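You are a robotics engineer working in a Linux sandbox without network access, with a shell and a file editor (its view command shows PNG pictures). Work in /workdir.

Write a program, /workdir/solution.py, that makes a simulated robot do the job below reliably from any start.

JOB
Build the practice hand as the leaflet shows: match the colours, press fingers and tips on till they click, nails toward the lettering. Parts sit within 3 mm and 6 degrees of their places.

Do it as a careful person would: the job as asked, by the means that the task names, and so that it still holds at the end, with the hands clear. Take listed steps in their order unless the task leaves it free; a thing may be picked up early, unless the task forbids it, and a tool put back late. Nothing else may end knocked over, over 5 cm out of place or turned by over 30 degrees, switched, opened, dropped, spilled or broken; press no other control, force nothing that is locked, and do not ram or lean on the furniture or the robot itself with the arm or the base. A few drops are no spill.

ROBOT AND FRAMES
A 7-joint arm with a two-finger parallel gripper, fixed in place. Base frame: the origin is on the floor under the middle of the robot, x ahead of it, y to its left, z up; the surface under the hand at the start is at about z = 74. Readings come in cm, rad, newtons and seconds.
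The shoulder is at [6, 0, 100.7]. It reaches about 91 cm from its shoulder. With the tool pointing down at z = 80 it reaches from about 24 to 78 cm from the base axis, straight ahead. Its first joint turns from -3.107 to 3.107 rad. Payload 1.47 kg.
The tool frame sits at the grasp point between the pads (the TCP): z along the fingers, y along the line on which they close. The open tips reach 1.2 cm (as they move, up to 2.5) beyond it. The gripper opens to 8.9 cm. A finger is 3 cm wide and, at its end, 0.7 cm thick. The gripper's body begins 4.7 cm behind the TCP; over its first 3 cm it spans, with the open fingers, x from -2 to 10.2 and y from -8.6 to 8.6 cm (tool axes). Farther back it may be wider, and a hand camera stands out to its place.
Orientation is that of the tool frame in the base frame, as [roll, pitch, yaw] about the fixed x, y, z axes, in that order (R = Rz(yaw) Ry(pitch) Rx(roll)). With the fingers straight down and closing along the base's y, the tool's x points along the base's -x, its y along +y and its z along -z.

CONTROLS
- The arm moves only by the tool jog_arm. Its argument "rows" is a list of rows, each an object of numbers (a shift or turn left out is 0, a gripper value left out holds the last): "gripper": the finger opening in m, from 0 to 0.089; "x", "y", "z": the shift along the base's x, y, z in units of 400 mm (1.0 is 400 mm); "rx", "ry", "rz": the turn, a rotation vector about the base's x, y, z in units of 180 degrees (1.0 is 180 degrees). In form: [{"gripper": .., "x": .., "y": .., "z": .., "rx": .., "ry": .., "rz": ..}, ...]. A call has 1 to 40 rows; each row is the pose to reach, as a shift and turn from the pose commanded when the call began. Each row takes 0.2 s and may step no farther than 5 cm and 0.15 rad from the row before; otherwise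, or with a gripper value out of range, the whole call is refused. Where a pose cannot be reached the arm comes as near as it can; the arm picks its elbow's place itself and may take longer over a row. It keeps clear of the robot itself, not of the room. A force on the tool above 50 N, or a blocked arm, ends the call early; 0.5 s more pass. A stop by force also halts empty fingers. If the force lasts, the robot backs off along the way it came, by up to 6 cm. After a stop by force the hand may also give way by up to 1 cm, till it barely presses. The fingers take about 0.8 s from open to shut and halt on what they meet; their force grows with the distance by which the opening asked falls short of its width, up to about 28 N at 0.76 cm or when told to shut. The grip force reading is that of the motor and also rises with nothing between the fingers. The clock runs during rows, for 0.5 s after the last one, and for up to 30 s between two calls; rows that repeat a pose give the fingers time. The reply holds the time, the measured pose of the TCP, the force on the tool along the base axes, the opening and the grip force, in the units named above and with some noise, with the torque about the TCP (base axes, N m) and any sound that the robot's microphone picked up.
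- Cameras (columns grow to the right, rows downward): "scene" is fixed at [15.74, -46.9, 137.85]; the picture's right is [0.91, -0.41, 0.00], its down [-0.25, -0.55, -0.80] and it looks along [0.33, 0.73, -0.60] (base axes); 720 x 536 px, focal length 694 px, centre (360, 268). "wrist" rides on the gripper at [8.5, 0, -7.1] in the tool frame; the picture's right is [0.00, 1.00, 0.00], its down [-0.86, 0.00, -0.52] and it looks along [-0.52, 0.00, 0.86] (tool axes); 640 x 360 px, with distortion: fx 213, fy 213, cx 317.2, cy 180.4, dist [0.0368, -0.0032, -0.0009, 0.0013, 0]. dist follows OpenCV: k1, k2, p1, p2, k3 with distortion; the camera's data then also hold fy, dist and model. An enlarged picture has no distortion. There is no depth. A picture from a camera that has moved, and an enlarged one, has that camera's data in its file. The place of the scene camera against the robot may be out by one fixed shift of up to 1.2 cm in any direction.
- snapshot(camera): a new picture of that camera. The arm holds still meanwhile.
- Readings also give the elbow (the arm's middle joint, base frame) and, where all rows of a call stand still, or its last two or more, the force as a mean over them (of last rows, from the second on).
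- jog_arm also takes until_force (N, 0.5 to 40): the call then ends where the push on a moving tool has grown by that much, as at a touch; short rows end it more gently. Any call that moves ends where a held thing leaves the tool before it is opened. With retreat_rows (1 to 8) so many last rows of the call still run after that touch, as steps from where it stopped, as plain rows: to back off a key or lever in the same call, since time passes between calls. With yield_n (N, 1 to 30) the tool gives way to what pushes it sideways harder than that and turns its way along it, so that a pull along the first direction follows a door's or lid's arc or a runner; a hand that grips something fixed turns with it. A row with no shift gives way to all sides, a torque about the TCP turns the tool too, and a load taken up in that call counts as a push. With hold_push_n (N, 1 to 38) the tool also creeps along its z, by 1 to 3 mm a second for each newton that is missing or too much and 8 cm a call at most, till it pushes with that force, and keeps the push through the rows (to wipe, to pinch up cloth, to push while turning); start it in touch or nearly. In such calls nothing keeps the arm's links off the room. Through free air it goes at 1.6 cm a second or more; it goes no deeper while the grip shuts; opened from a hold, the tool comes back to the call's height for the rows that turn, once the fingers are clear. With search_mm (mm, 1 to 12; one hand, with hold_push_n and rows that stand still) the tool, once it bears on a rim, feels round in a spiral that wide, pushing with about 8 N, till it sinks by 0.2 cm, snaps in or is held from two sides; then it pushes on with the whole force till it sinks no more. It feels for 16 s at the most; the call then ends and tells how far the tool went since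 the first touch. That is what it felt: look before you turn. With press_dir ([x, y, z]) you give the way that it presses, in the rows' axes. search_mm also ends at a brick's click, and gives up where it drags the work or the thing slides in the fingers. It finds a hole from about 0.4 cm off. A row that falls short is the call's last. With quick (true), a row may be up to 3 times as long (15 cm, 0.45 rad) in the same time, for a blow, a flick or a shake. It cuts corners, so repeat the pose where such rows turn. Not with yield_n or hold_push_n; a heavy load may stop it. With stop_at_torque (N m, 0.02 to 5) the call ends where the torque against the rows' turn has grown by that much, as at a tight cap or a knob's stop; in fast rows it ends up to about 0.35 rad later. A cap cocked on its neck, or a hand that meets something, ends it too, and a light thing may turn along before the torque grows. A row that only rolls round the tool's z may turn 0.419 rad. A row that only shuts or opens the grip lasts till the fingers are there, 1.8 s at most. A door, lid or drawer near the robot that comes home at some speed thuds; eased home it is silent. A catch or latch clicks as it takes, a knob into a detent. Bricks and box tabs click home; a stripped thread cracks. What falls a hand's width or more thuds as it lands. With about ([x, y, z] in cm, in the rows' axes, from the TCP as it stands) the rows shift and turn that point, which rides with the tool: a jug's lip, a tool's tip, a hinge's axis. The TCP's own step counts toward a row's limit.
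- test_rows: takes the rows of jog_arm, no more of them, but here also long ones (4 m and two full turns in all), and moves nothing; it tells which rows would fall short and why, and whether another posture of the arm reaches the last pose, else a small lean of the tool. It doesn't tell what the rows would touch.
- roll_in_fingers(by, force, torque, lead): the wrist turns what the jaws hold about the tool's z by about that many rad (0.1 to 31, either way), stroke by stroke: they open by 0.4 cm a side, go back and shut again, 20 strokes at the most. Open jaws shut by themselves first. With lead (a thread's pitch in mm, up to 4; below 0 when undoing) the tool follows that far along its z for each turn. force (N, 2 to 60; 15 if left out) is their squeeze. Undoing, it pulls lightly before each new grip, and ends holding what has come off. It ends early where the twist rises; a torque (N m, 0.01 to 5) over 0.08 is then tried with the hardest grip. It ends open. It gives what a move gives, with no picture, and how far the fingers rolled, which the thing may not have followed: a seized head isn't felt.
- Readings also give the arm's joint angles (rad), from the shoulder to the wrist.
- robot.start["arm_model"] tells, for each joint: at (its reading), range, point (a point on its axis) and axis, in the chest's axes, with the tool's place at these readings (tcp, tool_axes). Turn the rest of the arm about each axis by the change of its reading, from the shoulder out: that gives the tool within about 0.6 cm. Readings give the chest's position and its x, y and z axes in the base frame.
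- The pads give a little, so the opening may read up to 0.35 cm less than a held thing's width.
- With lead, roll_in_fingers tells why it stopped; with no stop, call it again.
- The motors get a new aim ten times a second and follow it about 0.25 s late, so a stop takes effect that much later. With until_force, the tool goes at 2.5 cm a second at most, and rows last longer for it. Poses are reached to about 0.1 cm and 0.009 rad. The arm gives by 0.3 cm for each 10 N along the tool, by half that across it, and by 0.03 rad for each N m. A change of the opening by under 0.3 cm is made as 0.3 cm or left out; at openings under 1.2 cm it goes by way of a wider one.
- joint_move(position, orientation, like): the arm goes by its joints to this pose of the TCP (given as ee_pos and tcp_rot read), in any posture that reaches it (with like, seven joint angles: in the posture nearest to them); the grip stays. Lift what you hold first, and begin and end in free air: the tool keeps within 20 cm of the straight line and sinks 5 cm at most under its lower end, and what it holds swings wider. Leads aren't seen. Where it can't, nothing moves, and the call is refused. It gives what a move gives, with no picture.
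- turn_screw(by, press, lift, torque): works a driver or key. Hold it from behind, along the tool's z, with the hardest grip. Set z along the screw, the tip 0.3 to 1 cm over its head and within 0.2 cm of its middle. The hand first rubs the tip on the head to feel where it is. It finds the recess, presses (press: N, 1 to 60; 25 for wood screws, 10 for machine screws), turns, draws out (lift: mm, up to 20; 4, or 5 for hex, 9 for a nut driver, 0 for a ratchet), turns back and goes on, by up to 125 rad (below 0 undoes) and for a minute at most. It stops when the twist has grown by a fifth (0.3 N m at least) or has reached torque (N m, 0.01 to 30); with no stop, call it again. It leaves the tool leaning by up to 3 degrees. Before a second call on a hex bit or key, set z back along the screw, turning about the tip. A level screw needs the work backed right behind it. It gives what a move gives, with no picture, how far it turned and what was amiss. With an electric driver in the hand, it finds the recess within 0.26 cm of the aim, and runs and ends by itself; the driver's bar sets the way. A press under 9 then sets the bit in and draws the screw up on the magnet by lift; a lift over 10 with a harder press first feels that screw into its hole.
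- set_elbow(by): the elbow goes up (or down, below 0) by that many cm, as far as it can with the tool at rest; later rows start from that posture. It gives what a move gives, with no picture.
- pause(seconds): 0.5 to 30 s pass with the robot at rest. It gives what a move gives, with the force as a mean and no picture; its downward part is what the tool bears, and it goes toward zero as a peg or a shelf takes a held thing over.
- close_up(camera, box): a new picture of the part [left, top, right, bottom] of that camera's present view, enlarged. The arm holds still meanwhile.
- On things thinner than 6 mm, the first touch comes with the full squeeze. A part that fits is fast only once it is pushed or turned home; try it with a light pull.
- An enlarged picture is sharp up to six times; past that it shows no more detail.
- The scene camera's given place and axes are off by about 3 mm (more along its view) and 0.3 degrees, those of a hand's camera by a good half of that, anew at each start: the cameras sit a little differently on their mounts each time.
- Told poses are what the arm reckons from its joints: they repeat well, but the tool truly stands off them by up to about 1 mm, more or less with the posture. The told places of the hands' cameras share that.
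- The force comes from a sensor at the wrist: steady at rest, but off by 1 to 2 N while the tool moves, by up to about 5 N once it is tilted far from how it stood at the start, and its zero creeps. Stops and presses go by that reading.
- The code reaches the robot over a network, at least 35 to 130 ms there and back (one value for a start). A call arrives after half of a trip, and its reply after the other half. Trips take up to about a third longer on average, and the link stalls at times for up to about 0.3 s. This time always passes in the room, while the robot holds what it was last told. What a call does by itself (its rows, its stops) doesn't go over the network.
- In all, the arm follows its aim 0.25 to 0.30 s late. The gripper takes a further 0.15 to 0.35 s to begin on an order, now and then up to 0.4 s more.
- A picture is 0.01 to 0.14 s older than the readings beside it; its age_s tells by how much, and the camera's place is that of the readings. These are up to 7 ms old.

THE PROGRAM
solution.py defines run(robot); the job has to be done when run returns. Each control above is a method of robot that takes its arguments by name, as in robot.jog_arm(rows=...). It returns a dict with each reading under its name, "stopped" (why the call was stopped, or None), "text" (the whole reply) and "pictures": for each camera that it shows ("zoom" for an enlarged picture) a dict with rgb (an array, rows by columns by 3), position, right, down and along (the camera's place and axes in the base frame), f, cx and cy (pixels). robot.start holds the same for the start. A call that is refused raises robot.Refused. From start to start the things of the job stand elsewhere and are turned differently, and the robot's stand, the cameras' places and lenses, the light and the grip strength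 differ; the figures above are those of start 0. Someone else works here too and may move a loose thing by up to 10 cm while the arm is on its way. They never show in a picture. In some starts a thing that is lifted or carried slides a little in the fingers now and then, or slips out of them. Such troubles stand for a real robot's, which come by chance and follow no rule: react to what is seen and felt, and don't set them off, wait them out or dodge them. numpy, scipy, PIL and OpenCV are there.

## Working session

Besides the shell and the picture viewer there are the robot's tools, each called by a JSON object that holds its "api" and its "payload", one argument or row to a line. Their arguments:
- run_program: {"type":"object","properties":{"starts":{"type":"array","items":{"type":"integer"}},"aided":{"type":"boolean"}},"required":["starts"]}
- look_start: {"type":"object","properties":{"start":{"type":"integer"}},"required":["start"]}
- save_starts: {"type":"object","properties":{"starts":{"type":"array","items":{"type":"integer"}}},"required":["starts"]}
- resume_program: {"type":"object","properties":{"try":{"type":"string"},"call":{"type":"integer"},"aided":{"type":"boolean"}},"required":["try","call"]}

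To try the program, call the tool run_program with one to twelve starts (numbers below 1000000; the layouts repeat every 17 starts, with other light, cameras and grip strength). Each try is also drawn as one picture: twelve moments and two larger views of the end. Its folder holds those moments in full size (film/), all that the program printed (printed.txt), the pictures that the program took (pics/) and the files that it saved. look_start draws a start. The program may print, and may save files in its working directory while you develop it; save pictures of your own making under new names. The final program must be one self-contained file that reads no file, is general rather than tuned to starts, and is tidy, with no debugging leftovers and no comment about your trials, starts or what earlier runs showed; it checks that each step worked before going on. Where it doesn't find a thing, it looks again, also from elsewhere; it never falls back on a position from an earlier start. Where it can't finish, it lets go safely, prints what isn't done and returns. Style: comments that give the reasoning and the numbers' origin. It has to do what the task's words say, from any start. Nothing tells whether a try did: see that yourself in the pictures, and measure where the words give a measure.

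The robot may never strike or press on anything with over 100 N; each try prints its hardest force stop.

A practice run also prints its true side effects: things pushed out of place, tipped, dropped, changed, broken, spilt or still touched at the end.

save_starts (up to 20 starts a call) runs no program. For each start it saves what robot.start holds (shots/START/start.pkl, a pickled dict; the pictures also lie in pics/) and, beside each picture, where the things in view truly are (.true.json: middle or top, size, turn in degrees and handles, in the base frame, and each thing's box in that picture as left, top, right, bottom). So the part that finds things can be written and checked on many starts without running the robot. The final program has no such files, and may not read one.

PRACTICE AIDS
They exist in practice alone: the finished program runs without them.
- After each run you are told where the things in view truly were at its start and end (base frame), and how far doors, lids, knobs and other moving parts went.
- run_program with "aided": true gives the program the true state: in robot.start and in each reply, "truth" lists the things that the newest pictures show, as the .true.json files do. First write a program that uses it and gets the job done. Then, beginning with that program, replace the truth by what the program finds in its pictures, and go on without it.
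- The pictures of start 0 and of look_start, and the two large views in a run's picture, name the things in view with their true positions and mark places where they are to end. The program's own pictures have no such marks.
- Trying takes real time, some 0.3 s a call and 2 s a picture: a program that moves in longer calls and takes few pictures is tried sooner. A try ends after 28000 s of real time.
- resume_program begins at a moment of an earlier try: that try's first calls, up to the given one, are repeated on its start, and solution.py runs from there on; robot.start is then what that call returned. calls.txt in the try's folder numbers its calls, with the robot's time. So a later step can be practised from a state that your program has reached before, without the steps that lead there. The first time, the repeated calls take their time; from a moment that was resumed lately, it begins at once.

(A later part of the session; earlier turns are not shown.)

```bash
cd /workdir; cat src/i_scout.py
```

```text
# ---------------------------------------------------------------- going about and looking

class Trouble(Exception):
    """A step did not go as planned."""
    retries = 10


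class Knock(Trouble):
    """The hand has run into something on a way that was thought to be free."""
    retries = 2


class Missing(Trouble):
    """A search of the whole table has not turned a thing up."""
    retries = 2


class Scout:
    """Moves the hand about and keeps what is known of the world up to date."""
    TOUCH = 4.0       # newtons: twice the error of the force reading in motion
    # The share of its edges that a fit finds.  From near, a right one has 0.75 or more and a
    # wrong one under 0.6; from afar the two overlap; where a part is no more, there are few.
    CLEAR, SURE, GONE = 0.75, 0.62, 0.35

    def __init__(self, robot):
        self.arm, self.world = Arm(robot), World()
        self.plan = Planner(self.arm, self.world)
        self.holds = self.grasp = None          # the part in the jaws, and how it is held

    def cargo(self):
        return self.holds and (self.holds.solid, self.grasp.held)

    def grips(self):
        """Whether the opening fits the held part; the pads give by up to 0.35 cm."""
        return -0.6 < self.arm.opening - self.grasp.width < 0.35

    def check_hold(self):
        if self.holds and not self.grips():
            raise Trouble(f"the {self.holds.name} has slipped from the jaws")

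    def move(self, *stops, **options):
        """Jogs, and makes sure of having arrived."""
        arm = self.arm
        arm.jog(*stops, **options)
        self.check_hold()
        stopped = arm.reply["stopped"]
        if stopped or apart(arm.tool, stops[-1]) > 0.5 or twist(arm.tool, stops[-1]) > 3:
            # A call also ends short of the robot's own body, and where a held part slides far.
            harmless = (not stopped or "until_force" in options
                        or "robot's body" in stopped or "left the tool" in stopped)
            raise (Trouble if harmless else Knock)(stopped or "the arm falls short")

    def approach(self, goal):
        """Goes straight to a pose near things; a touch is trouble."""
        self.move(goal, step=0.5, until_force=self.TOUCH + 1)

    def rise(self, clutter, least=0):
        """Goes straight up till the hand is free to travel."""
        goal = self.plan.above(self.arm.aim, self.arm.opening, self.cargo(), clutter, least)
        if apart(goal, self.arm.aim) > 0.1:
            self.arm.jog(goal, step=2.0)
            self.check_hold()

    def unwind(self):
        """Brings a twisted arm back to an easy posture, high enough for the hand to swing."""
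        arm, high = self.arm, self.world.level + 42
        arm.jog(shift((high - arm.tool[2, 3]) * Z) @ arm.aim)
        bearing = self.plan.bearing(arm.tool[:3, 3])
        goal = tool_pose(carry(upright([*arm.chain.shoulder[:2], high], bearing), 42 * X), bearing + 180)
        arm.swing(goal, self.plan.posture(goal, Clutter([], [], self.world.level)))

    def travel(self, goal, joints, clutter):
        arm = self.arm
        self.rise(clutter)
        if not arm.chain.easy(self.plan.present(), 0.2):
            self.unwind()
        way = goal, joints, clutter, self.cargo(), arm.opening
        poses = joints is not None and (self.holds and self.plan.skim(*way) or self.plan.route(*way))
        if not poses:
            raise Trouble("no clear way")
        for stretch in np.array_split(poses, len(poses) // 14 + 1):
            arm.lift_elbow()
            self.move(*stretch)
        TRACE("travelled", len(poses), joints, arm.joints - joints)

    def hover(self, tool, joints, least):
        """Travels to a place straight over a pose, higher by least or more."""
        clutter = self.world.clutter()
        goal = self.plan.above(tool, self.arm.opening, self.cargo(), clutter, least)
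        self.travel(goal, self.plan.posture(goal, clutter, joints, 0.15), clutter)

    def face(self, target, yaw, slant, distance, off, screens=(), clutter=None):
        """Brings the camera to a viewpoint."""
        clutter = clutter or self.world.clutter()
        found = self.plan.viewpoint(target, yaw, slant, distance, off, clutter, self.cargo(), screens)
        if found is None:
            raise Trouble("no viewpoint")
        self.travel(*found, clutter)

    def overlook(self, point):
        """Looks down on a point from over the height of the leaflet, whatever stands around."""
        point = np.append(point[:2], self.world.level)
        sky = Clutter([], [], self.world.level + 27)
        self.rise(self.world.clutter() if self.world.boards else sky)
        self.face(point, self.plan.bearing(point) + 180, 0, 42.5, 20, clutter=sky)
        return self.arm.view(point, 100)

    def overlooks(self, points):
        """Yields each of the points that the camera gets over, with the view from there."""
        for point in points:
            try:
                yield np.append(point[:2], self.world.level), self.overlook(point)
            except Knock:
                raise
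            except Trouble as trouble:
                print(f"Looking from elsewhere: {trouble}")

    def tiles(self, point):
        """Views of 42 by 60 cm about a point, at 15 pixels to the cm."""
        yaw = heading(self.arm.tool[:3, 0])
        return [self.arm.view(carry(upright(point, yaw), place), 12)
                for place in block((-9, 9), (-9, 9), (0,))]

    def close_view(self, part, pose=None):
        return self.arm.view(part.centre(pose), 1.1 * part.solid.radius + 0.4)

    def sweep(self, near):
        """Places to search from, on an arc about the robot, the nearest to a point first."""
        bearing = self.plan.bearing(near)
        return [carry(upright(self.plan.chain.shoulder, bearing + more), 55 * X)
                for more in (0, 35, -35, 70, -70)]

    def locate_boards(self):
        """Flies over the table till both boards show.  Returns their poses and the views."""
        arm, level = self.arm, self.world.level
        scene = arm.robot.start["pictures"]["scene"]
        views = [View(scene, camera_pose(scene)), arm.view(carry(arm.tool, 30 * Z), 100)]
        for view in views:
            view.balance()
        seen = [points.mean(0) for view in views
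                for points in patches(view, "board", level + BOARD_THICK, 60, 600)]
        seen = [point for point in seen if 25 < self.plan.distance(point) < 95]
        middle = [(np.min(seen, 0) + np.max(seen, 0)) / 2] if seen else []
        wide = []
        for _, view in self.overlooks(middle + seen + self.sweep(arm.robot.start["ee_pos"])):
            wide.append(view)
            arm.gains = arm.gains * wide[-1].balance()
            if not arm.calibrated and not self.holds:
                arm.calibrate()
            boards = find_boards(wide, level)
            if all(pose is not None for pose in boards):
                return boards, wide
        raise Missing("the boards are not to be seen")

    def survey(self):
        """Finds the boards, the base, the leaflet and all the loose parts."""
        arm, world = self.arm, self.world
        boards, wide = self.locate_boards()
        TRACE("calibrated", arm.calibrated, arm.mount[:3, 3], arm.gains)
        places = [pose[:3, 3] for pose in boards]
        tiles = [arm.view((places[0] + places[1]) / 2, 13)]
        for place in sorted(places, key=self.plan.distance, reverse=True):
            for side in (-8, 8):        # two viewpoints tell heights
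                wide.append(self.overlook(carry(upright(place, self.plan.bearing(place)), side * Y)))
                tiles += self.tiles(place)
        world.boards, world.fixtures = [], []
        for board, pose in zip(BOARDS, boards):
            solid = board_solid(board[0])
            pose = face_pins(board, fit(solid, pose, tiles, flat(pose, 0.05))[0], tiles)
            world.boards.append((solid, pose))
            world.fixtures.append((pins_solid(*board[1:]), pose))
        self.seek(world.base, (places[0] + places[1]) / 2, tiles + wide)
        leaflet = find_leaflet(wide, world.base.pose)
        if leaflet is None:
            raise Missing("the leaflet is not to be seen")
        world.fixtures.append((leaflet_solid(), leaflet))
        loose = [part for part in world.parts if not part.built and part is not self.holds]
        for part in loose:
            part.pose = None
        # A finger's peg may pass for a nail, but not the other way round: tips come last.
        for part in sorted(loose, key=lambda p: p.kind == "tip"):
            self.recognise(part, tiles, self.CLEAR)
        for part in loose:
            if part.pose is None:
                self.seek(part, places[part.kind in ("ring", "palm")], tiles)
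        TRACE("survey", views=tiles + wide)

    def recognise(self, part, views, least=SURE):
        """Searches views for a part.  Returns the quality of the find, or 0 if it is under least."""
        world = self.world
        others = world.fixtures if part is world.base else world.things(part) + self.carried()
        floor = world.level + (part is not world.base) * BOARD_THICK / 2
        found = search(part, views, floor, others)
        TRACE("recognise", part, found)
        if not found or found[0][0] < least:
            return 0.0
        quality, pose = found[0]
        if part is world.base:
            side = lettering(pose, views)
            TRACE("lettering", side)
            if abs(side) < 0.05:
                return 0.0
            pose = pose @ turn(Z, 180 * (side < 0))
        else:       # from one viewpoint the distance is known least
            rested = world.settle(part, pose, views[0].eye)
            rested, fair = fit(part.solid, rested, views, world.on_floor(part, rested), others)
            pose = rested if fair > quality - 0.1 else pose
        world.move(part, pose)
        return quality

    def spot(self, part, views):
        """Tells whether views from afar show a part.  A doubtful find is checked from as near
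        as may be while the palm, 10 cm tall, might stand anywhere."""
        world = self.world
        quality = self.recognise(part, views, self.SURE if part is world.base else self.GONE)
        if part is world.base or not 0 < quality < self.CLEAR:
            return quality > 0
        centre, part.pose = part.centre(), None
        clutter = Clutter(world.things(), [], world.level + 11)
        nearer = self.plan.viewpoint(centre, self.plan.bearing(centre) + 180, 0, 23, 14, clutter,
                                     self.cargo(), world.things())
        if nearer is None:
            return False
        self.travel(*nearer, clutter)
        return self.recognise(part, [self.arm.view(centre, part.solid.radius + 3)]) > 0

    def seek(self, part, near, views=()):
        """Searches for a part: in the views at hand, about a point, then all over the table."""
        world = self.world
        around = [carry(upright(near, self.plan.bearing(near)), offset)
                  for offset in ((0, 0, 0), (-8, 14, 0), (-8, -14, 0))]
        if views and self.spot(part, views):
            return
        boards = [pose[:3, 3] for _, pose in world.boards]
        for point, wide in self.overlooks(around + boards + self.sweep(np.mean(boards, axis=0))):
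            if self.spot(part, self.tiles(point) + [wide]):
                return
        raise Missing(f"the {part.name} is not to be seen")

    def confirm(self, part, views, prior, least=SURE, sure=SURE):
        """Fits a part anew where it is thought to be; tells whether it is there.  The fit is
        kept if it is sure."""
        pose, quality = fit(part.solid, part.pose, views, prior, self.world.things(part) + self.carried())
        TRACE("confirm", part, pose, quality, views=views)
        if quality >= sure:
            self.world.move(part, pose)
        return quality >= least

    def carried(self):
        return [(self.holds.solid, self.arm.tool @ self.grasp.held)] if self.holds else []

    def look_over(self, part, yaw):
        """Looks down on a loose part and on those around it.  It takes a second viewpoint to
        tell how one lies that does not stand."""
        world, centre = self.world, part.centre()
        close, around = [], []
        for slant in (0,) if part.pose[2, 2] > 0.99 else (0, 24):
            self.face(centre, yaw, slant, 16 + 2 * part.solid.radius, 14, world.things(part))
            close.append(self.close_view(part))
            around.append([self.arm.view(centre, radius) for radius in (6.5, 13)])
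        lost = [] if self.confirm(part, close, world.on_floor(part, part.pose)) else [part]
        for other in world.loose(centre, 20, part):
            views = [view for pair in around
                     for view in [view for view in pair if in_sight(other, view, world.things(other))][:1]]
            if views and not self.confirm(other, views, world.on_floor(other, other.pose, 0.2), self.GONE):
                lost.append(other)
        for other in lost:
            other.forget()
        for other in lost:
            # The two viewpoints disagree about a part that is still rolling.
            self.recognise(other, sum(around, close)) or self.recognise(other, around[-1])
        for other in lost:
            if other.pose is None:
                self.seek(other, other.last)

    def follow(self, part, ahead):
        """Finds a part anew near where it was.  A round one may still be on the move, slowly:
        it is noted where it will be so many seconds ahead."""
        arm, track = self.arm, []
        for seconds in (0.5, 1.5):
            arm.note(arm.robot.pause(seconds=seconds))
            if not self.recognise(part, [arm.view(part.centre(), part.solid.radius + 4)], self.CLEAR):
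                raise Trouble(f"the {part.name} has moved")
            track.append((arm.time, part.centre() * [1, 1, 0]))
        seconds, way = (b - a for a, b in zip(*track))
        TRACE("follow", seconds, way)
        if np.linalg.norm(way) > 0.25:      # less than that may be an error of the pictures
            part.pose = shift(way * ahead / seconds) @ part.pose

    def check_base(self, target, yaw, screens=()):
        """Looks straight down on a point of the hand, and makes sure that the base is where it was."""
        world, base = self.world, self.world.base
        self.face(target, yaw, 0, 15, 4, screens)
        if not self.confirm(base, [self.arm.view(base.centre(), 10)], world.on_seat(base, 0.15)):
            self.seek(base, base.centre())
            raise Trouble("the base has moved")
```

```bash
cd /workdir; cat src/j_build.py; cat exp/trace.py
```

```text
# ---------------------------------------------------------------- building

def in_jaws(part, tool, held, play=0.0):
    """A prior for a held part.  The pads keep it square to them, but a round part may have
    rolled.  The camera can't tell a shift along the fingers from one across the pads; the
    first is known from the floor, unless the part has slid by about play cm."""
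    back, pinch = inverse(tool), carry(inverse(held), 1.5 * Z)

    def prior(pose):
        moved = carry(back @ pose, pinch) - 1.5 * Z
        turned = np.degrees(cv2.Rodrigues((back @ pose @ inverse(held))[:3, :3])[0][:, 0])
        rolled = turned @ held[:3, 2] * (part.kind in ("finger", "tip"))
        turned = (turned - rolled * held[:3, 2]) / [1, 1 + 20 * play, 1]
        return np.hstack([moved / [0.15, 0.12, 0.03 + play], turned, rolled / 8])
    return prior


class Builder(Scout):
    """Takes the parts and puts them together."""
    # The chamfers catch 1.5 mm.  After a miss the aim is varied (cm, along the tool's x and y);
    # x comes first, as the camera tells it least well.
    AIMS = ((0, 0), (0, 0), (0.15, 0), (-0.15, 0), (0, 0.15), (0, -0.15), (0.3, 0), (-0.3, 0))
    PLAIN = 0.85      # a part that sits in the jaws as thought shows this share of its edges
    ASKEW = 3.0       # degrees: the task allows a nail 6, and the pictures are good to 2
    PALM_PLAY = 2.0   # degrees to either side, from the slot's clearance on the post

    def find_in_jaws(self):
        """Searches for a held part that has slid, or swung about the line on which the jaws
        close.  Returns the best pose and its quality."""
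        arm, part, held = self.arm, self.holds, self.grasp.held
        view = arm.view(part.centre(arm.tool @ held), 1.2 * part.solid.radius + 1.0)
        view.shaded = 0.5
        points = carry(held, part.solid.points)
        pinch = min(points, key=lambda point: np.linalg.norm(point - [0, arm.opening / 2, 1.3]))
        best = (None, 0.0)
        for degrees in (0, 15, -15, 30, -30, 50, -50, 70, -70):
            swung = nudge(held, np.radians([0, 0, 0, 0, degrees, 0]), pinch)
            pose, quality = fit(part.solid, arm.tool @ swung, [view], in_jaws(part, arm.tool, swung, 0.4),
                                reaches=(0.9, 0.7, 0.5, 0.35, 0.2, 0.12, 0.08))
            TRACE("held", part, pose, quality, arm.tool @ held, views=[view])
            if quality > max(best[1], self.CLEAR * (degrees != 0)):
                best = pose, quality
            if quality > self.PLAIN:
                break
        return best

    def check_grip(self, play):
        """Measures how the part sits in the jaws, and tells whether it has slid by over play cm.
        If there is any doubt it is to be set down and taken anew, not fitted."""
        arm, part, grasp = self.arm, self.holds, self.grasp
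        arm.settle()
        self.check_hold()
        guess = arm.tool @ grasp.held
        view = self.close_view(part, guess)
        view.shaded = 0.5           # between the jaws the colours are dim
        pose, quality = fit(part.solid, guess, [view], in_jaws(part, arm.tool, grasp.held),
                            reaches=(0.25, 0.2, 0.12, 0.1, 0.08))
        TRACE("held", part, pose, quality, guess, views=[view])
        if quality < self.PLAIN or np.linalg.norm(part.centre(pose) - part.centre(guess)) > play:
            found, better = self.find_in_jaws()
            if better > quality + 0.08:
                pose, quality = found, better
        pose = pose if quality > self.SURE else guess
        slid = np.linalg.norm(part.centre(pose) - part.centre(guess)) > play
        if (slid or quality < 0.7) and grasp.use == "fit" and part.doubts < 3:
            grasp, part.doubts = grasp._replace(use="shift"), part.doubts + 1
        self.grasp = grasp._replace(held=inverse(arm.tool) @ pose)
        return slid

    def let_go(self):
        """Opens the jaws a little, notes where the part is and draws the hand up from it."""
        part, grasp = self.holds, self.grasp
        part.pose, part.misses = self.arm.tool @ grasp.held, []
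        self.holds = self.grasp = None
        self.arm.grip(max(self.arm.opening, grasp.width) + 1.0)
        self.rise(self.world.clutter(), 2)

    def close_on(self, part, grasp):
        """Comes down on a part from straight over it, and grips it."""
        arm = self.arm
        self.move(self.plan.above(grasp.tool, grasp.opening, None, self.world.clutter(), 2),
                  opening=grasp.opening)
        arm.jog(grasp.tool, step=0.5, until_force=self.TOUCH)
        if arm.reply["stopped"]:
            if arm.tool[2, 3] - grasp.tool[2, 3] > 0.25:
                raise Trouble(f"the hand touched something over the {part.name}")
            arm.jog(shift(0.08 * Z) @ arm.tool)         # off the floor
        arm.grip(0.0)
        held = inverse(arm.tool) @ grasp.tool @ grasp.held
        held[1, 3] = grasp.held[1, 3]           # the jaws centre it
        self.holds, self.grasp = part, grasp._replace(held=held)
        if not self.grips():
            self.holds = self.grasp = None
            arm.grip(grasp.opening)
            raise Trouble(f"the jaws missed the {part.name}")

    def take(self, part, uses=("fit", "stand", "shift")):
        """Picks a part up; tells whether there was room to."""
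        plan, world = self.plan, self.world
        grasp = plan.grasp(part, uses=uses)
        if grasp and grasp.use == "fit":
            self.sight(part, grasp)
        self.look_over(part, heading(-grasp.tool[:3, 0]) if grasp else plan.bearing(part.centre()) + 180)
        grasp = plan.grasp(part, uses=uses, like=grasp and grasp.tool)
        if grasp is None:
            return False
        TRACE("grasp", part, grasp)
        try:
            self.arm.grip(grasp.opening)
            self.hover(grasp.tool, grasp.joints, 2)
            # From here the camera sees the part from the side, which shows its nail best.
            if not self.confirm(part, [self.close_view(part)], world.on_floor(part, part.pose, 0.06), 0.55):
                self.follow(part, 5.0)      # from here it takes 5 s till the jaws shut
            better = plan.grasp(part, uses=(grasp.use,), like=grasp.tool, within=25)
            if better is None:
                raise Trouble(f"too little room to take the {part.name} that way")
            grasp = better
            TRACE("grasp", part, grasp)
            if np.linalg.norm((grasp.tool - self.arm.tool)[:2, 3]) > 1:
                self.hover(grasp.tool, grasp.joints, 2)
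            self.close_on(part, grasp)
        except Trouble:
            part.misses.append(grasp.tool)
            raise
        part.pose, part.misses = None, []
        for lift in range(8):       # the palm swings down in the jaws till it hangs free
            self.rise(world.clutter(), 2)
            if not self.check_grip(0.3):
                break
        return True

    def make_room(self, part):
        """Picks up a loose part that is in the way of another."""
        other = self.plan.blocker(part)
        if other is None:
            raise Trouble(f"no way to take the {part.name}")
        self.take(other, ("stand", "shift"))

    def set_down(self):
        """Puts the held part on a free place, upright if that is what it was taken for."""
        arm, part = self.arm, self.holds
        landing = (self.plan.landing(part, self.grasp._replace(tool=arm.tool))
                   or self.plan.landing(part, self.grasp._replace(tool=arm.tool, use="shift")))
        if landing is None:
            raise Trouble(f"no place for the {part.name}")
        tool, joints = landing
        part.misses.append(tool)            # if this place fails, another is next
        wanted = tool @ self.grasp.held
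        self.hover(tool, joints, 2)
        if self.check_grip(0.5):
            raise Trouble(f"the {part.name} has slid in the jaws")
        tool = wanted @ inverse(self.grasp.held)
        self.approach(shift(1.5 * Z) @ tool)
        arm.jog(shift(-1.5 * Z) @ tool, step=0.3, until_force=self.TOUCH - 1)
        TRACE("set down", arm.tool[:3, 3] - tool[:3, 3])
        if self.grips() and not (arm.reply["stopped"] and arm.tool[2, 3] < tool[2, 3] + 0.6):
            raise Trouble(f"the {part.name} does not meet the table where it should")
        self.let_go()
        part.pose = shift(-self.world.gap(part, part.pose) * Z) @ part.pose

    def sight(self, part, grasp):
        """Looks at a part's post or peg from straight above, where an error of height does no
        harm, with the hand turned as it will be when it brings the part."""
        arm, world = self.arm, self.world
        host, top = world.host(part), world.peg_top(part)
        tool = self.plan.seats(part, grasp, world.clutter(part), 0.12)[0][0]
        self.check_base(top, heading(-tool[:3, 0]), world.things())
        view = arm.view(world.peg_top(part), 3.5 if host.kind == "finger" else 6.5)
        self.trust(host, view, 0.2)

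    def trust(self, host, view, cm):
        """Makes sure that what a part goes onto is within about so many cm of where it was, if
        the view shows it."""
        shows = len(outline(host.solid, host.pose, view, self.world.things(host) + self.carried())[0]) > 25
        if shows and not self.confirm(host, [view], self.world.on_seat(host, cm), self.GONE):
            host.right = False
            raise Trouble(f"the {host.name} has moved")

    def aim(self, part):
        """Brings the held part over its post or peg, and takes both in one picture, so that the
        camera's errors cancel.  Returns the tool's pose that seats the part."""
        world, host = self.world, self.world.host(part)

        def seat():
            seats = self.plan.seats(part, self.grasp, world.clutter(), 0.12)
            if not seats:
                raise Trouble(f"the seat of the {part.name} is out of reach")
            return seats[0]

        self.hover(*seat(), world.depth(part) + 1.4)
        self.check_grip(0.15)
        if self.grasp.use != "fit":
            raise Trouble(f"the {part.name} has slid in the jaws")
        self.trust(host, self.arm.view(world.peg_top(part), 3.5 if host.kind == "finger" else 5), 0.06)
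        return seat()[0]

    def height(self):
        """How far the held part is over its seat."""
        return (self.arm.tool @ self.grasp.held)[2, 3] - self.world.seat(self.holds)[2, 3]

    def slide_on(self, part, tool):
        """Lowers the held part onto its post or peg, till it has surely caught."""
        arm, depth = self.arm, self.world.depth(part)
        goal = tool @ shift(*self.AIMS[part.jams % len(self.AIMS)], 0)
        over = shift((depth + 0.3) * Z) @ goal
        self.approach(over)
        arm.settle()
        arm.jog(over, shift(-0.3 * Z) @ goal, step=0.3, until_force=self.TOUCH + 1)
        TRACE("slid", arm.tool[:3, 3] - tool[:3, 3])
        # A tip sits tight from 2.5 mm on, and a chamfer takes a push too.  On the flat top of
        # the peg a push would only twist the part in the jaws.
        if depth - 0.35 < self.height() < depth - 0.02:
            arm.push(12)
            TRACE("pushed", 12, arm.tool[:3, 3] - tool[:3, 3])
        self.check_hold()
        if self.height() > depth - 0.35:
            part.jams += 1
            arm.jog(shift((depth + 1 - self.height()) * Z) @ arm.tool, step=0.5)
            raise Trouble(f"the {part.name} does not go on")

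    def press(self, part):
        """Pushes the held part home, harder step by step, and eases off again.  Ring and palm
        only slide; fingers and tips click at 35 N at the most."""
        arm, clicks = self.arm, part.kind in ("finger", "tip")

        def home():
            return arm.clicks > 0 if clicks else self.height() < 0.25

        for newtons in (14, 20, 26, 32, 38, 38) if clicks else (8, 16):
            # The palm tips on its post under the load, which lowers the outer pegs by 5 mm.
            if not home() and self.height() > -0.9:
                arm.push(newtons)
                TRACE("pushed", newtons, (arm.tool @ self.grasp.held - self.world.seat(part))[:3, 3], arm.clicks)
        if arm.reply["wrist_force"][2] > 6:
            arm.push(3, 8)
        TRACE("eased", (arm.tool @ self.grasp.held - self.world.seat(part))[:3, 3], arm.clicks)
        part.home = home()
        if self.height() < -0.7 and not (clicks and part.home):
            raise Trouble(f"the {part.name} has missed its place")

    def mount(self):
        """Puts the held part on its seat."""
        part = self.holds
        tool = self.aim(part)
        self.arm.clicks = 0
        self.slide_on(part, tool)
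        self.press(part)
        self.let_go()
        part.pose, part.built = self.world.seat(part), True

    def inspect(self, part):
        """Makes sure that a part is on its seat; one that is not counts as loose again."""
        world, yaw = self.world, heading(-self.arm.tool[:3, 0])
        # A tip that is not pressed home may stand proud by up to 9 mm.
        proud = 0.45 * (part.kind == "tip" and not part.home)
        if part is not world.base:
            seat = world.seat(part) @ shift(proud * Z)
            world.move(part, seat @ turn(Z, heading((inverse(seat) @ part.pose)[:3, 0])))
        for turned in (0, 70, 140):
            if turned or not in_sight(part, self.close_view(part), []):
                self.face(part.centre(), yaw + turned, 36, 11 + 2 * part.solid.radius, 10, world.things(part))
            prior = near(part.pose, [0.05, 0.05, proud], [1, 1, 5]) if proud else world.on_seat(part, 0.12)
            # What was felt to go home needs less proof.
            if self.confirm(part, [self.close_view(part)], prior, self.GONE if part.home else self.SURE):
                TRACE("seated", part)
                return
        self.check_base(carry(part.pose, part.solid.points.max(0) * Z), yaw)
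        if part is not world.base:
            world.loosen(part)
            raise Trouble(f"the {part.name} is not on its seat")

    def reseat(self, part):
        """Grips a part on its seat again, turns its nail right and presses it home."""
        arm, world = self.arm, self.world
        grasp = self.plan.regrip(part)
        if grasp is None:
            raise Trouble(f"no way to grip the {part.name} again")
        self.rise(world.clutter(), 2)
        arm.grip(grasp.opening)
        self.hover(grasp.tool, grasp.joints, 2)
        self.close_on(part, grasp)
        arm.clicks = int(part.home)
        try:
            wrong = world.askew(part)
            if abs(wrong) > self.ASKEW / 2:
                # The palm goes along as far as its play lets it: turn it back afterwards.
                play = np.sign(wrong) * self.PALM_PLAY
                for degrees in (-wrong - play, play):
                    arm.jog(nudge(arm.aim, np.radians([0, 0, 0, 0, 0, degrees]), part.pose[:3, 3]),
                            stop_at_torque=0.4)
            self.press(part)
        finally:
            self.let_go()
            part.pose = world.seat(part)

    def review(self):
        """Looks at the finished hand from the side of the nails, from two places."""
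        world = self.world
        tips = [part for part in world.parts if part.kind == "tip"]
        views = []
        for side in (-30, 30):
            self.face(np.mean([tip.centre() for tip in tips], axis=0),
                      heading(world.base.pose[:3, 1]) + side, 36, 17, 10)
            views.append([self.close_view(tip) for tip in tips])
        for tip, pair in zip(tips, zip(*views)):
            tip.right = (self.confirm(tip, pair, world.on_seat(tip, 0.12, 15), 0.5, 0.5)
                         and abs(world.askew(tip)) < self.ASKEW)
            TRACE("seated", tip)

    def lose(self):
        """Deals with a part that has slipped.  If it still hangs in the jaws, it is lowered till
        it touches something.  If it was right over its peg, it may have fallen onto that."""
        arm, world, part = self.arm, self.world, self.holds
        part.last = part.centre(arm.tool @ self.grasp.held)
        self.holds = self.grasp = None
        arm.grip(0.0)
        if arm.opening > 0.3:
            lowest = world.clutter().gap(hand_at(arm.tool, arm.opening)) - 0.5
            arm.jog(shift(-lowest * Z) @ arm.tool, step=0.5, until_force=self.TOUCH)
        arm.grip(arm.opening + 2.5)
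        if world.host(part).built and np.linalg.norm((part.last - part.centre(world.seat(part)))[:2]) < 0.6:
            part.pose, part.built = world.seat(part), True

    def advance(self, part):
        """Does what a part needs next."""
        world = self.world
        for other in world.parts:
            if other.pose is None and other is not self.holds:
                self.seek(other, other.last)
        if self.holds and (self.holds is not part or self.grasp.use != "fit"):
            self.set_down()
        elif self.holds:
            self.mount()
        elif not part.built:
            if not self.take(part):
                self.make_room(part)
        else:
            self.inspect(part)
            part.right = part.home and abs(world.askew(part)) < self.ASKEW
            if not part.right:
                self.reseat(part)

    def build(self):
        """Builds the parts in, in the order of the leaflet, and reviews the hand."""
        steps, troubles, reviews, surveyed = Counter(), Counter(), 0, False
        while True:
            part = next((part for part in self.world.parts if not part.right), None)
            if part is None and reviews == 3:
                return
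            steps[part] += 1
            if steps[part] > 60:        # an untroubled part takes five steps at the most
                raise Trouble("too many tries")
            TRACE("build", part, steps[part])
            try:
                if self.holds and not self.grips():
                    self.lose()
                if not surveyed:
                    self.survey()
                    surveyed = True
                elif part:
                    self.advance(part)
                else:
                    reviews += 1
                    self.review()
                    if all(part.right for part in self.world.parts):
                        return
            except (Trouble, self.arm.robot.Refused) as trouble:
                troubles[part, str(trouble)] += 1
                if troubles[part, str(trouble)] > getattr(trouble, "retries", Trouble.retries):
                    raise
                print(f"Trying again: {trouble}")
                # A slide in the jaws along the camera's line of sight hardly shows: take it anew.
                if self.holds and self.grasp.use == "fit":
                    self.grasp = self.grasp._replace(use="shift")
                if isinstance(trouble, Knock):      # then nothing is certain any more
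                    surveyed = False
                    self.arm.jog(shift(10 * Z) @ self.arm.tool, step=1.0, until_force=15)

    def withdraw(self):
        """Sets down what is still in the jaws and takes the hand clear."""
        for attempt in range(3):
            try:
                if self.holds:
                    self.set_down() if self.grips() else self.lose()
                return self.rise(self.world.clutter(), 10)
            except (Trouble, self.arm.robot.Refused) as trouble:
                print(f"While withdrawing: {trouble}")


def run(robot):
    builder = Builder(robot)
    try:
        builder.build()
    except (Trouble, robot.Refused) as trouble:
        print(f"Giving up: {trouble}")
    builder.withdraw()
    undone = [part.name for part in builder.world.parts[1:] if not part.right]
    print("Not done: " + ", ".join(undone) if undone else "The hand is built.")


# ======== development harness
import pickle, os, time, traceback, glob
NAMES=lambda p:{'base':'hand base','ring':'wrist ring','palm':'plastic palm'}.get(p.kind) or ('plastic thumb' if p.name=='red finger' else p.colour+(' pegged finger' if p.kind=='finger' else ' nailed fingertip'))
KNOWN=('stopped','time_s','ee_pos','tcp_rot','wrist_force','ft_torque','opening','grip_force','joint angles','elbow','chest position','chest axes','text','truth','pictures',"joints allow a turn about the tool's z of")
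class G: faults=0; rng=None; n=0; truth={}; b=None; log=None; t=0; k=0
def R(x,d=2): return '['+' '.join(('%.'+str(d)+'f')%v for v in np.ravel(x))+']'
def LOG(*a):
    G.log.write('%d t%.0f '%(G.n,G.t)+' '.join(R(x) if isinstance(x,np.ndarray) else '%.2f'%x if isinstance(x,float) else str(x) for x in a)+'\n'); G.log.flush()
class Spy:
    def __init__(s,robot): s.robot,s.start,s.Refused=robot,robot.start,robot.Refused
    def __getattr__(s,name):
        def call(**kw):
            b=G.b
            if FAULT and b and b.holds and b.holds.pose is None and name=='jog_arm' and 'hold_push_n' not in kw and 'gripper' not in kw['rows'][0] and G.faults<FAULT[1] and (kw.get('until_force') is None or b.grasp.use=='fit' and len(kw['rows'])<6):
                k=int(G.rng.geometric(FAULT[0]*(2.5 if b.grasp.use=='fit' else 1)))-1
                if k<len(kw['rows']):
                    G.faults+=1; rows=[dict(r) for r in kw['rows'][:k+3]]
                    for r in rows[k:]: r['gripper']=min(0.089,(b.arm.opening+0.8)/100)
                    r=call(**dict(kw,rows=rows+rows[-1:])) if k else call(rows=[dict(z=0.0,gripper=rows[0]['gripper'])]*2)
                    LOG('FAULT',b.holds.name,b.grasp.use,'row',k,'of',len(kw['rows']),'thud' in str(r.get('heard')))
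                    r=dict(call(rows=[dict(z=0.0,gripper=0.0)])); r['stopped']='the held thing left the tool'; return r
            try: r=getattr(s.robot,name)(**kw)
            except s.Refused as e: G.n+=1; LOG('  REFUSED',name,e,{k:R(v) for k,v in kw.items() if k!='rows'},R(G.b.arm.joints)); raise
            G.n+=1; G.t=r.get('time_s',G.t)
            for t in r.get('truth') or []: G.truth[t['name']]=dict(t,n=G.n)
            if 'ee_pos' in r:
                o={k:v for k,v in kw.items() if k not in('rows','position','orientation','like','press_dir')}
                LOG('  .',name[:3],len(kw.get('rows',[])) or '',o or '',R(r['ee_pos']),'F',R(r['wrist_force'],1),'o',r['opening'],r['grip_force'],R(r['ft_torque']) if 'hold_push_n' in kw else '',(r['stopped'] or '').replace('the force on the tool changed by as much as was asked','FORCE').split(';')[0][:80],{k:v for k,v in r.items() if k not in KNOWN and not k.startswith('stop') and k!='mean force'} or '')
                if 'search_mm' in kw: LOG('   text',r['text'][:400].replace('\n',' | '))
            return r
        return call
def vs_truth(part,pose):
    t=G.truth.get(NAMES(part))
    if not t: return ''
    return 'T(%d) d%s tilt %.0f/%d yaw %.0f/%d'%(G.n-t['n'],R(part.centre(pose)-t['centre']),angle(pose[:3,2],Z),t['tilt'],heading(pose[:3,0]),t['yaw'])
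def overlay(views,things,tag):
    os.makedirs('ov',exist_ok=True)
    for j,v in enumerate(views):
        im=np.clip(v.rgb[:,:,::-1],0,255).astype(np.uint8).copy()
        for i,(so,T) in enumerate(things):
            try: P,n,c=outline(so,T,v,[t for k,t in enumerate(things) if k!=i])
            except Exception: continue
            for p in v.project(carry(T,P)): im[int(p[1]),int(p[0]):int(p[0])+2]=(255,255,0)
        cv2.imwrite('ov/%04d_%s_%d.jpg'%(G.n,tag.replace(' ','-'),j),im)
def keep(tag,**kw):
    os.makedirs('fits',exist_ok=True); G.k+=1
    kw['views']=[dict(jpg=cv2.imencode('.jpg',np.clip(v.raw[:,:,::-1],0,255).astype(np.uint8),[1,97,cv2.IMWRITE_JPEG_SAMPLING_FACTOR,cv2.IMWRITE_JPEG_SAMPLING_FACTOR_444])[1],f=v.f,c=v.centre,pose=v.pose,hand=getattr(v,'hand_at',None)) for v in kw['views']]
    pickle.dump(dict(kw,state=state(),truth=G.truth),open('fits/%04d_%d_%s.pkl'%(G.n,G.k,tag.replace(' ','-')),'wb'))
_vi=View.__init__
def _init(s,picture,pose,gains=(1,1,1),hand=()):
    _vi(s,picture,pose,gains,hand); s.raw=picture['rgb']
    if hand and G.b: s.hand_at=(G.b.arm.opening,G.b.arm.tool)
View.__init__=_init
def state():
    b=G.b; w=b.world
    return dict(parts=[{k:v for k,v in vars(p).items() if k not in('solid','probes')} for p in w.parts],boards=[p for _,p in w.boards],fixtures=[p for _,p in w.fixtures],
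        mount=b.arm.mount,gains=b.arm.gains,holds=b.holds and b.holds.name,grasp=b.grasp and tuple(b.grasp),tool=b.arm.tool,joints=b.arm.joints,opening=b.arm.opening,n=G.n)
def restore(b,st):
    w=b.world
    for p,d in zip(w.parts,st['parts']): p.right=d['built']; vars(p).update(d)
    w.base.home=w.base.right=True
    w.boards=[(board_solid(B[0]),P) for B,P in zip(BOARDS,st['boards'])]
    w.fixtures=list(zip([pins_solid(*B[1:]) for B in BOARDS]+[leaflet_solid()],st['fixtures']))
    b.arm.mount,b.arm.gains=st['mount'],st['gains']
    b.holds=next((p for p in w.parts if p.name==st['holds']),None); b.grasp=st['grasp'] and Grasp(*st['grasp'])
def TRACE(tag,*a,views=()):
    b=G.b; w=b.world
    if tag=='recognise':
        p,f=a; LOG(tag,p.name,[round(q,2) for q,P in f],vs_truth(p,f[0][1]) if f else '')
    elif tag=='confirm':
        p,P,q=a; LOG(tag if views[0].scale(p.centre())>35 or q<0.7 else 'cfm',p.name,'q',q,'v%d'%len(views),'moved',p.centre(P)-p.centre(),'%.1f'%twist(P,p.pose),vs_truth(p,P))
        if views[0].scale(p.centre())>25 or q<0.7:
            overlay(views[-1:],[(p.solid,P)]+w.things(p)+b.carried(),'c_'+p.name); keep('c_'+p.name,name=p.name,pose=P,views=views)
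    elif tag=='held':
        p,P,q,g=a; T=b.arm.tool; LOG(tag,p.name,'q',q,'slid',T[:3,:3].T@(p.centre(P)-p.centre(g)),'turned',R(np.degrees(T[:3,:3].T@rotvec(P@inverse(g))),1),vs_truth(p,P))
        overlay(views,[(p.solid,P)],'h_'+p.name); keep('h_'+p.name,name=p.name,pose=P,views=views)
    elif tag=='grasp':
        p,g=a; LOG(tag,p.name,g.use,'merit',float(g.merit),'lean %.0f'%angle(g.tool[:3,2],-Z),'camz %.2f'%g.tool[2,0],'w',float(g.width),'open',float(g.opening),'q',R(g.joints,1))
    elif tag=='seated':
        p=a[0]; d=inverse(w.seat(p))@p.pose; LOG(tag,p.name,d[:3,3],R(np.degrees(rotvec(d)),1),vs_truth(p,p.pose))
    elif tag=='build':
        LOG('==== build' if a[1]==1 else '  == step',a[0] and a[0].name,a[1],'cpu %.0f'%time.process_time()); os.makedirs('state',exist_ok=True); pickle.dump(state(),open('state/%d.pkl'%G.n,'wb'))
        if STOP and a[0] and a[0].name==STOP and w.boards: raise SystemExit
    elif tag=='travelled':
        LOG('cfm' if abs(a[2]).max()<0.3 else '',tag,a[0],R(a[1],1),R(a[2],1))
    else:
        LOG(tag,*[x.name if isinstance(x,Part) else x for x in a])
        if views:
            overlay(views,w.things()+w.boards*(tag=='survey')+b.carried(),tag)
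            if tag=='survey': keep(tag,views=views)
_print=print
def print(*a):
    if G.log is not __import__('sys').stdout and G.log: LOG('PRINT',*a)
    _print(*a)
_bi=Builder.__init__
def _binit(s,robot):
    _bi(s,robot); G.b=s
    if RESUME:
        restore(s,pickle.load(open('/workdir/runs/%s/state/%d.pkl'%RESUME,'rb'))); s.survey=lambda:delattr(s,'survey'); G.n=RESUME[1]; s.arm.calibrated=True
Builder.__init__=_binit
_run=run
def run(robot):
    G.log=open('log.txt','w')
    if RESUME:
        st=pickle.load(open('/workdir/runs/%s/start.pkl'%RESUME[0],'rb')); robot.start['arm_model']=st['arm_model']; now=dict(robot.start); robot.start.update(st)
    pickle.dump(dict(robot.start),open('start.pkl','wb'))
    spy=Spy(robot); G.rng=np.random.default_rng(int(robot.start['pictures']['wrist']['rgb'].sum())%100000)
    if RESUME:
        _an=Arm.__init__
        def _ainit(s,r): _an(s,r); s.note(robot.jog_arm(rows=[dict(z=0.0)]))
        Arm.__init__=_ainit
    try: _run(spy)
    except SystemExit: pass
    except Exception: LOG(traceback.format_exc()); _print(traceback.format_exc()[-600:])
    LOG('END cpu %.0f'%time.process_time())
```

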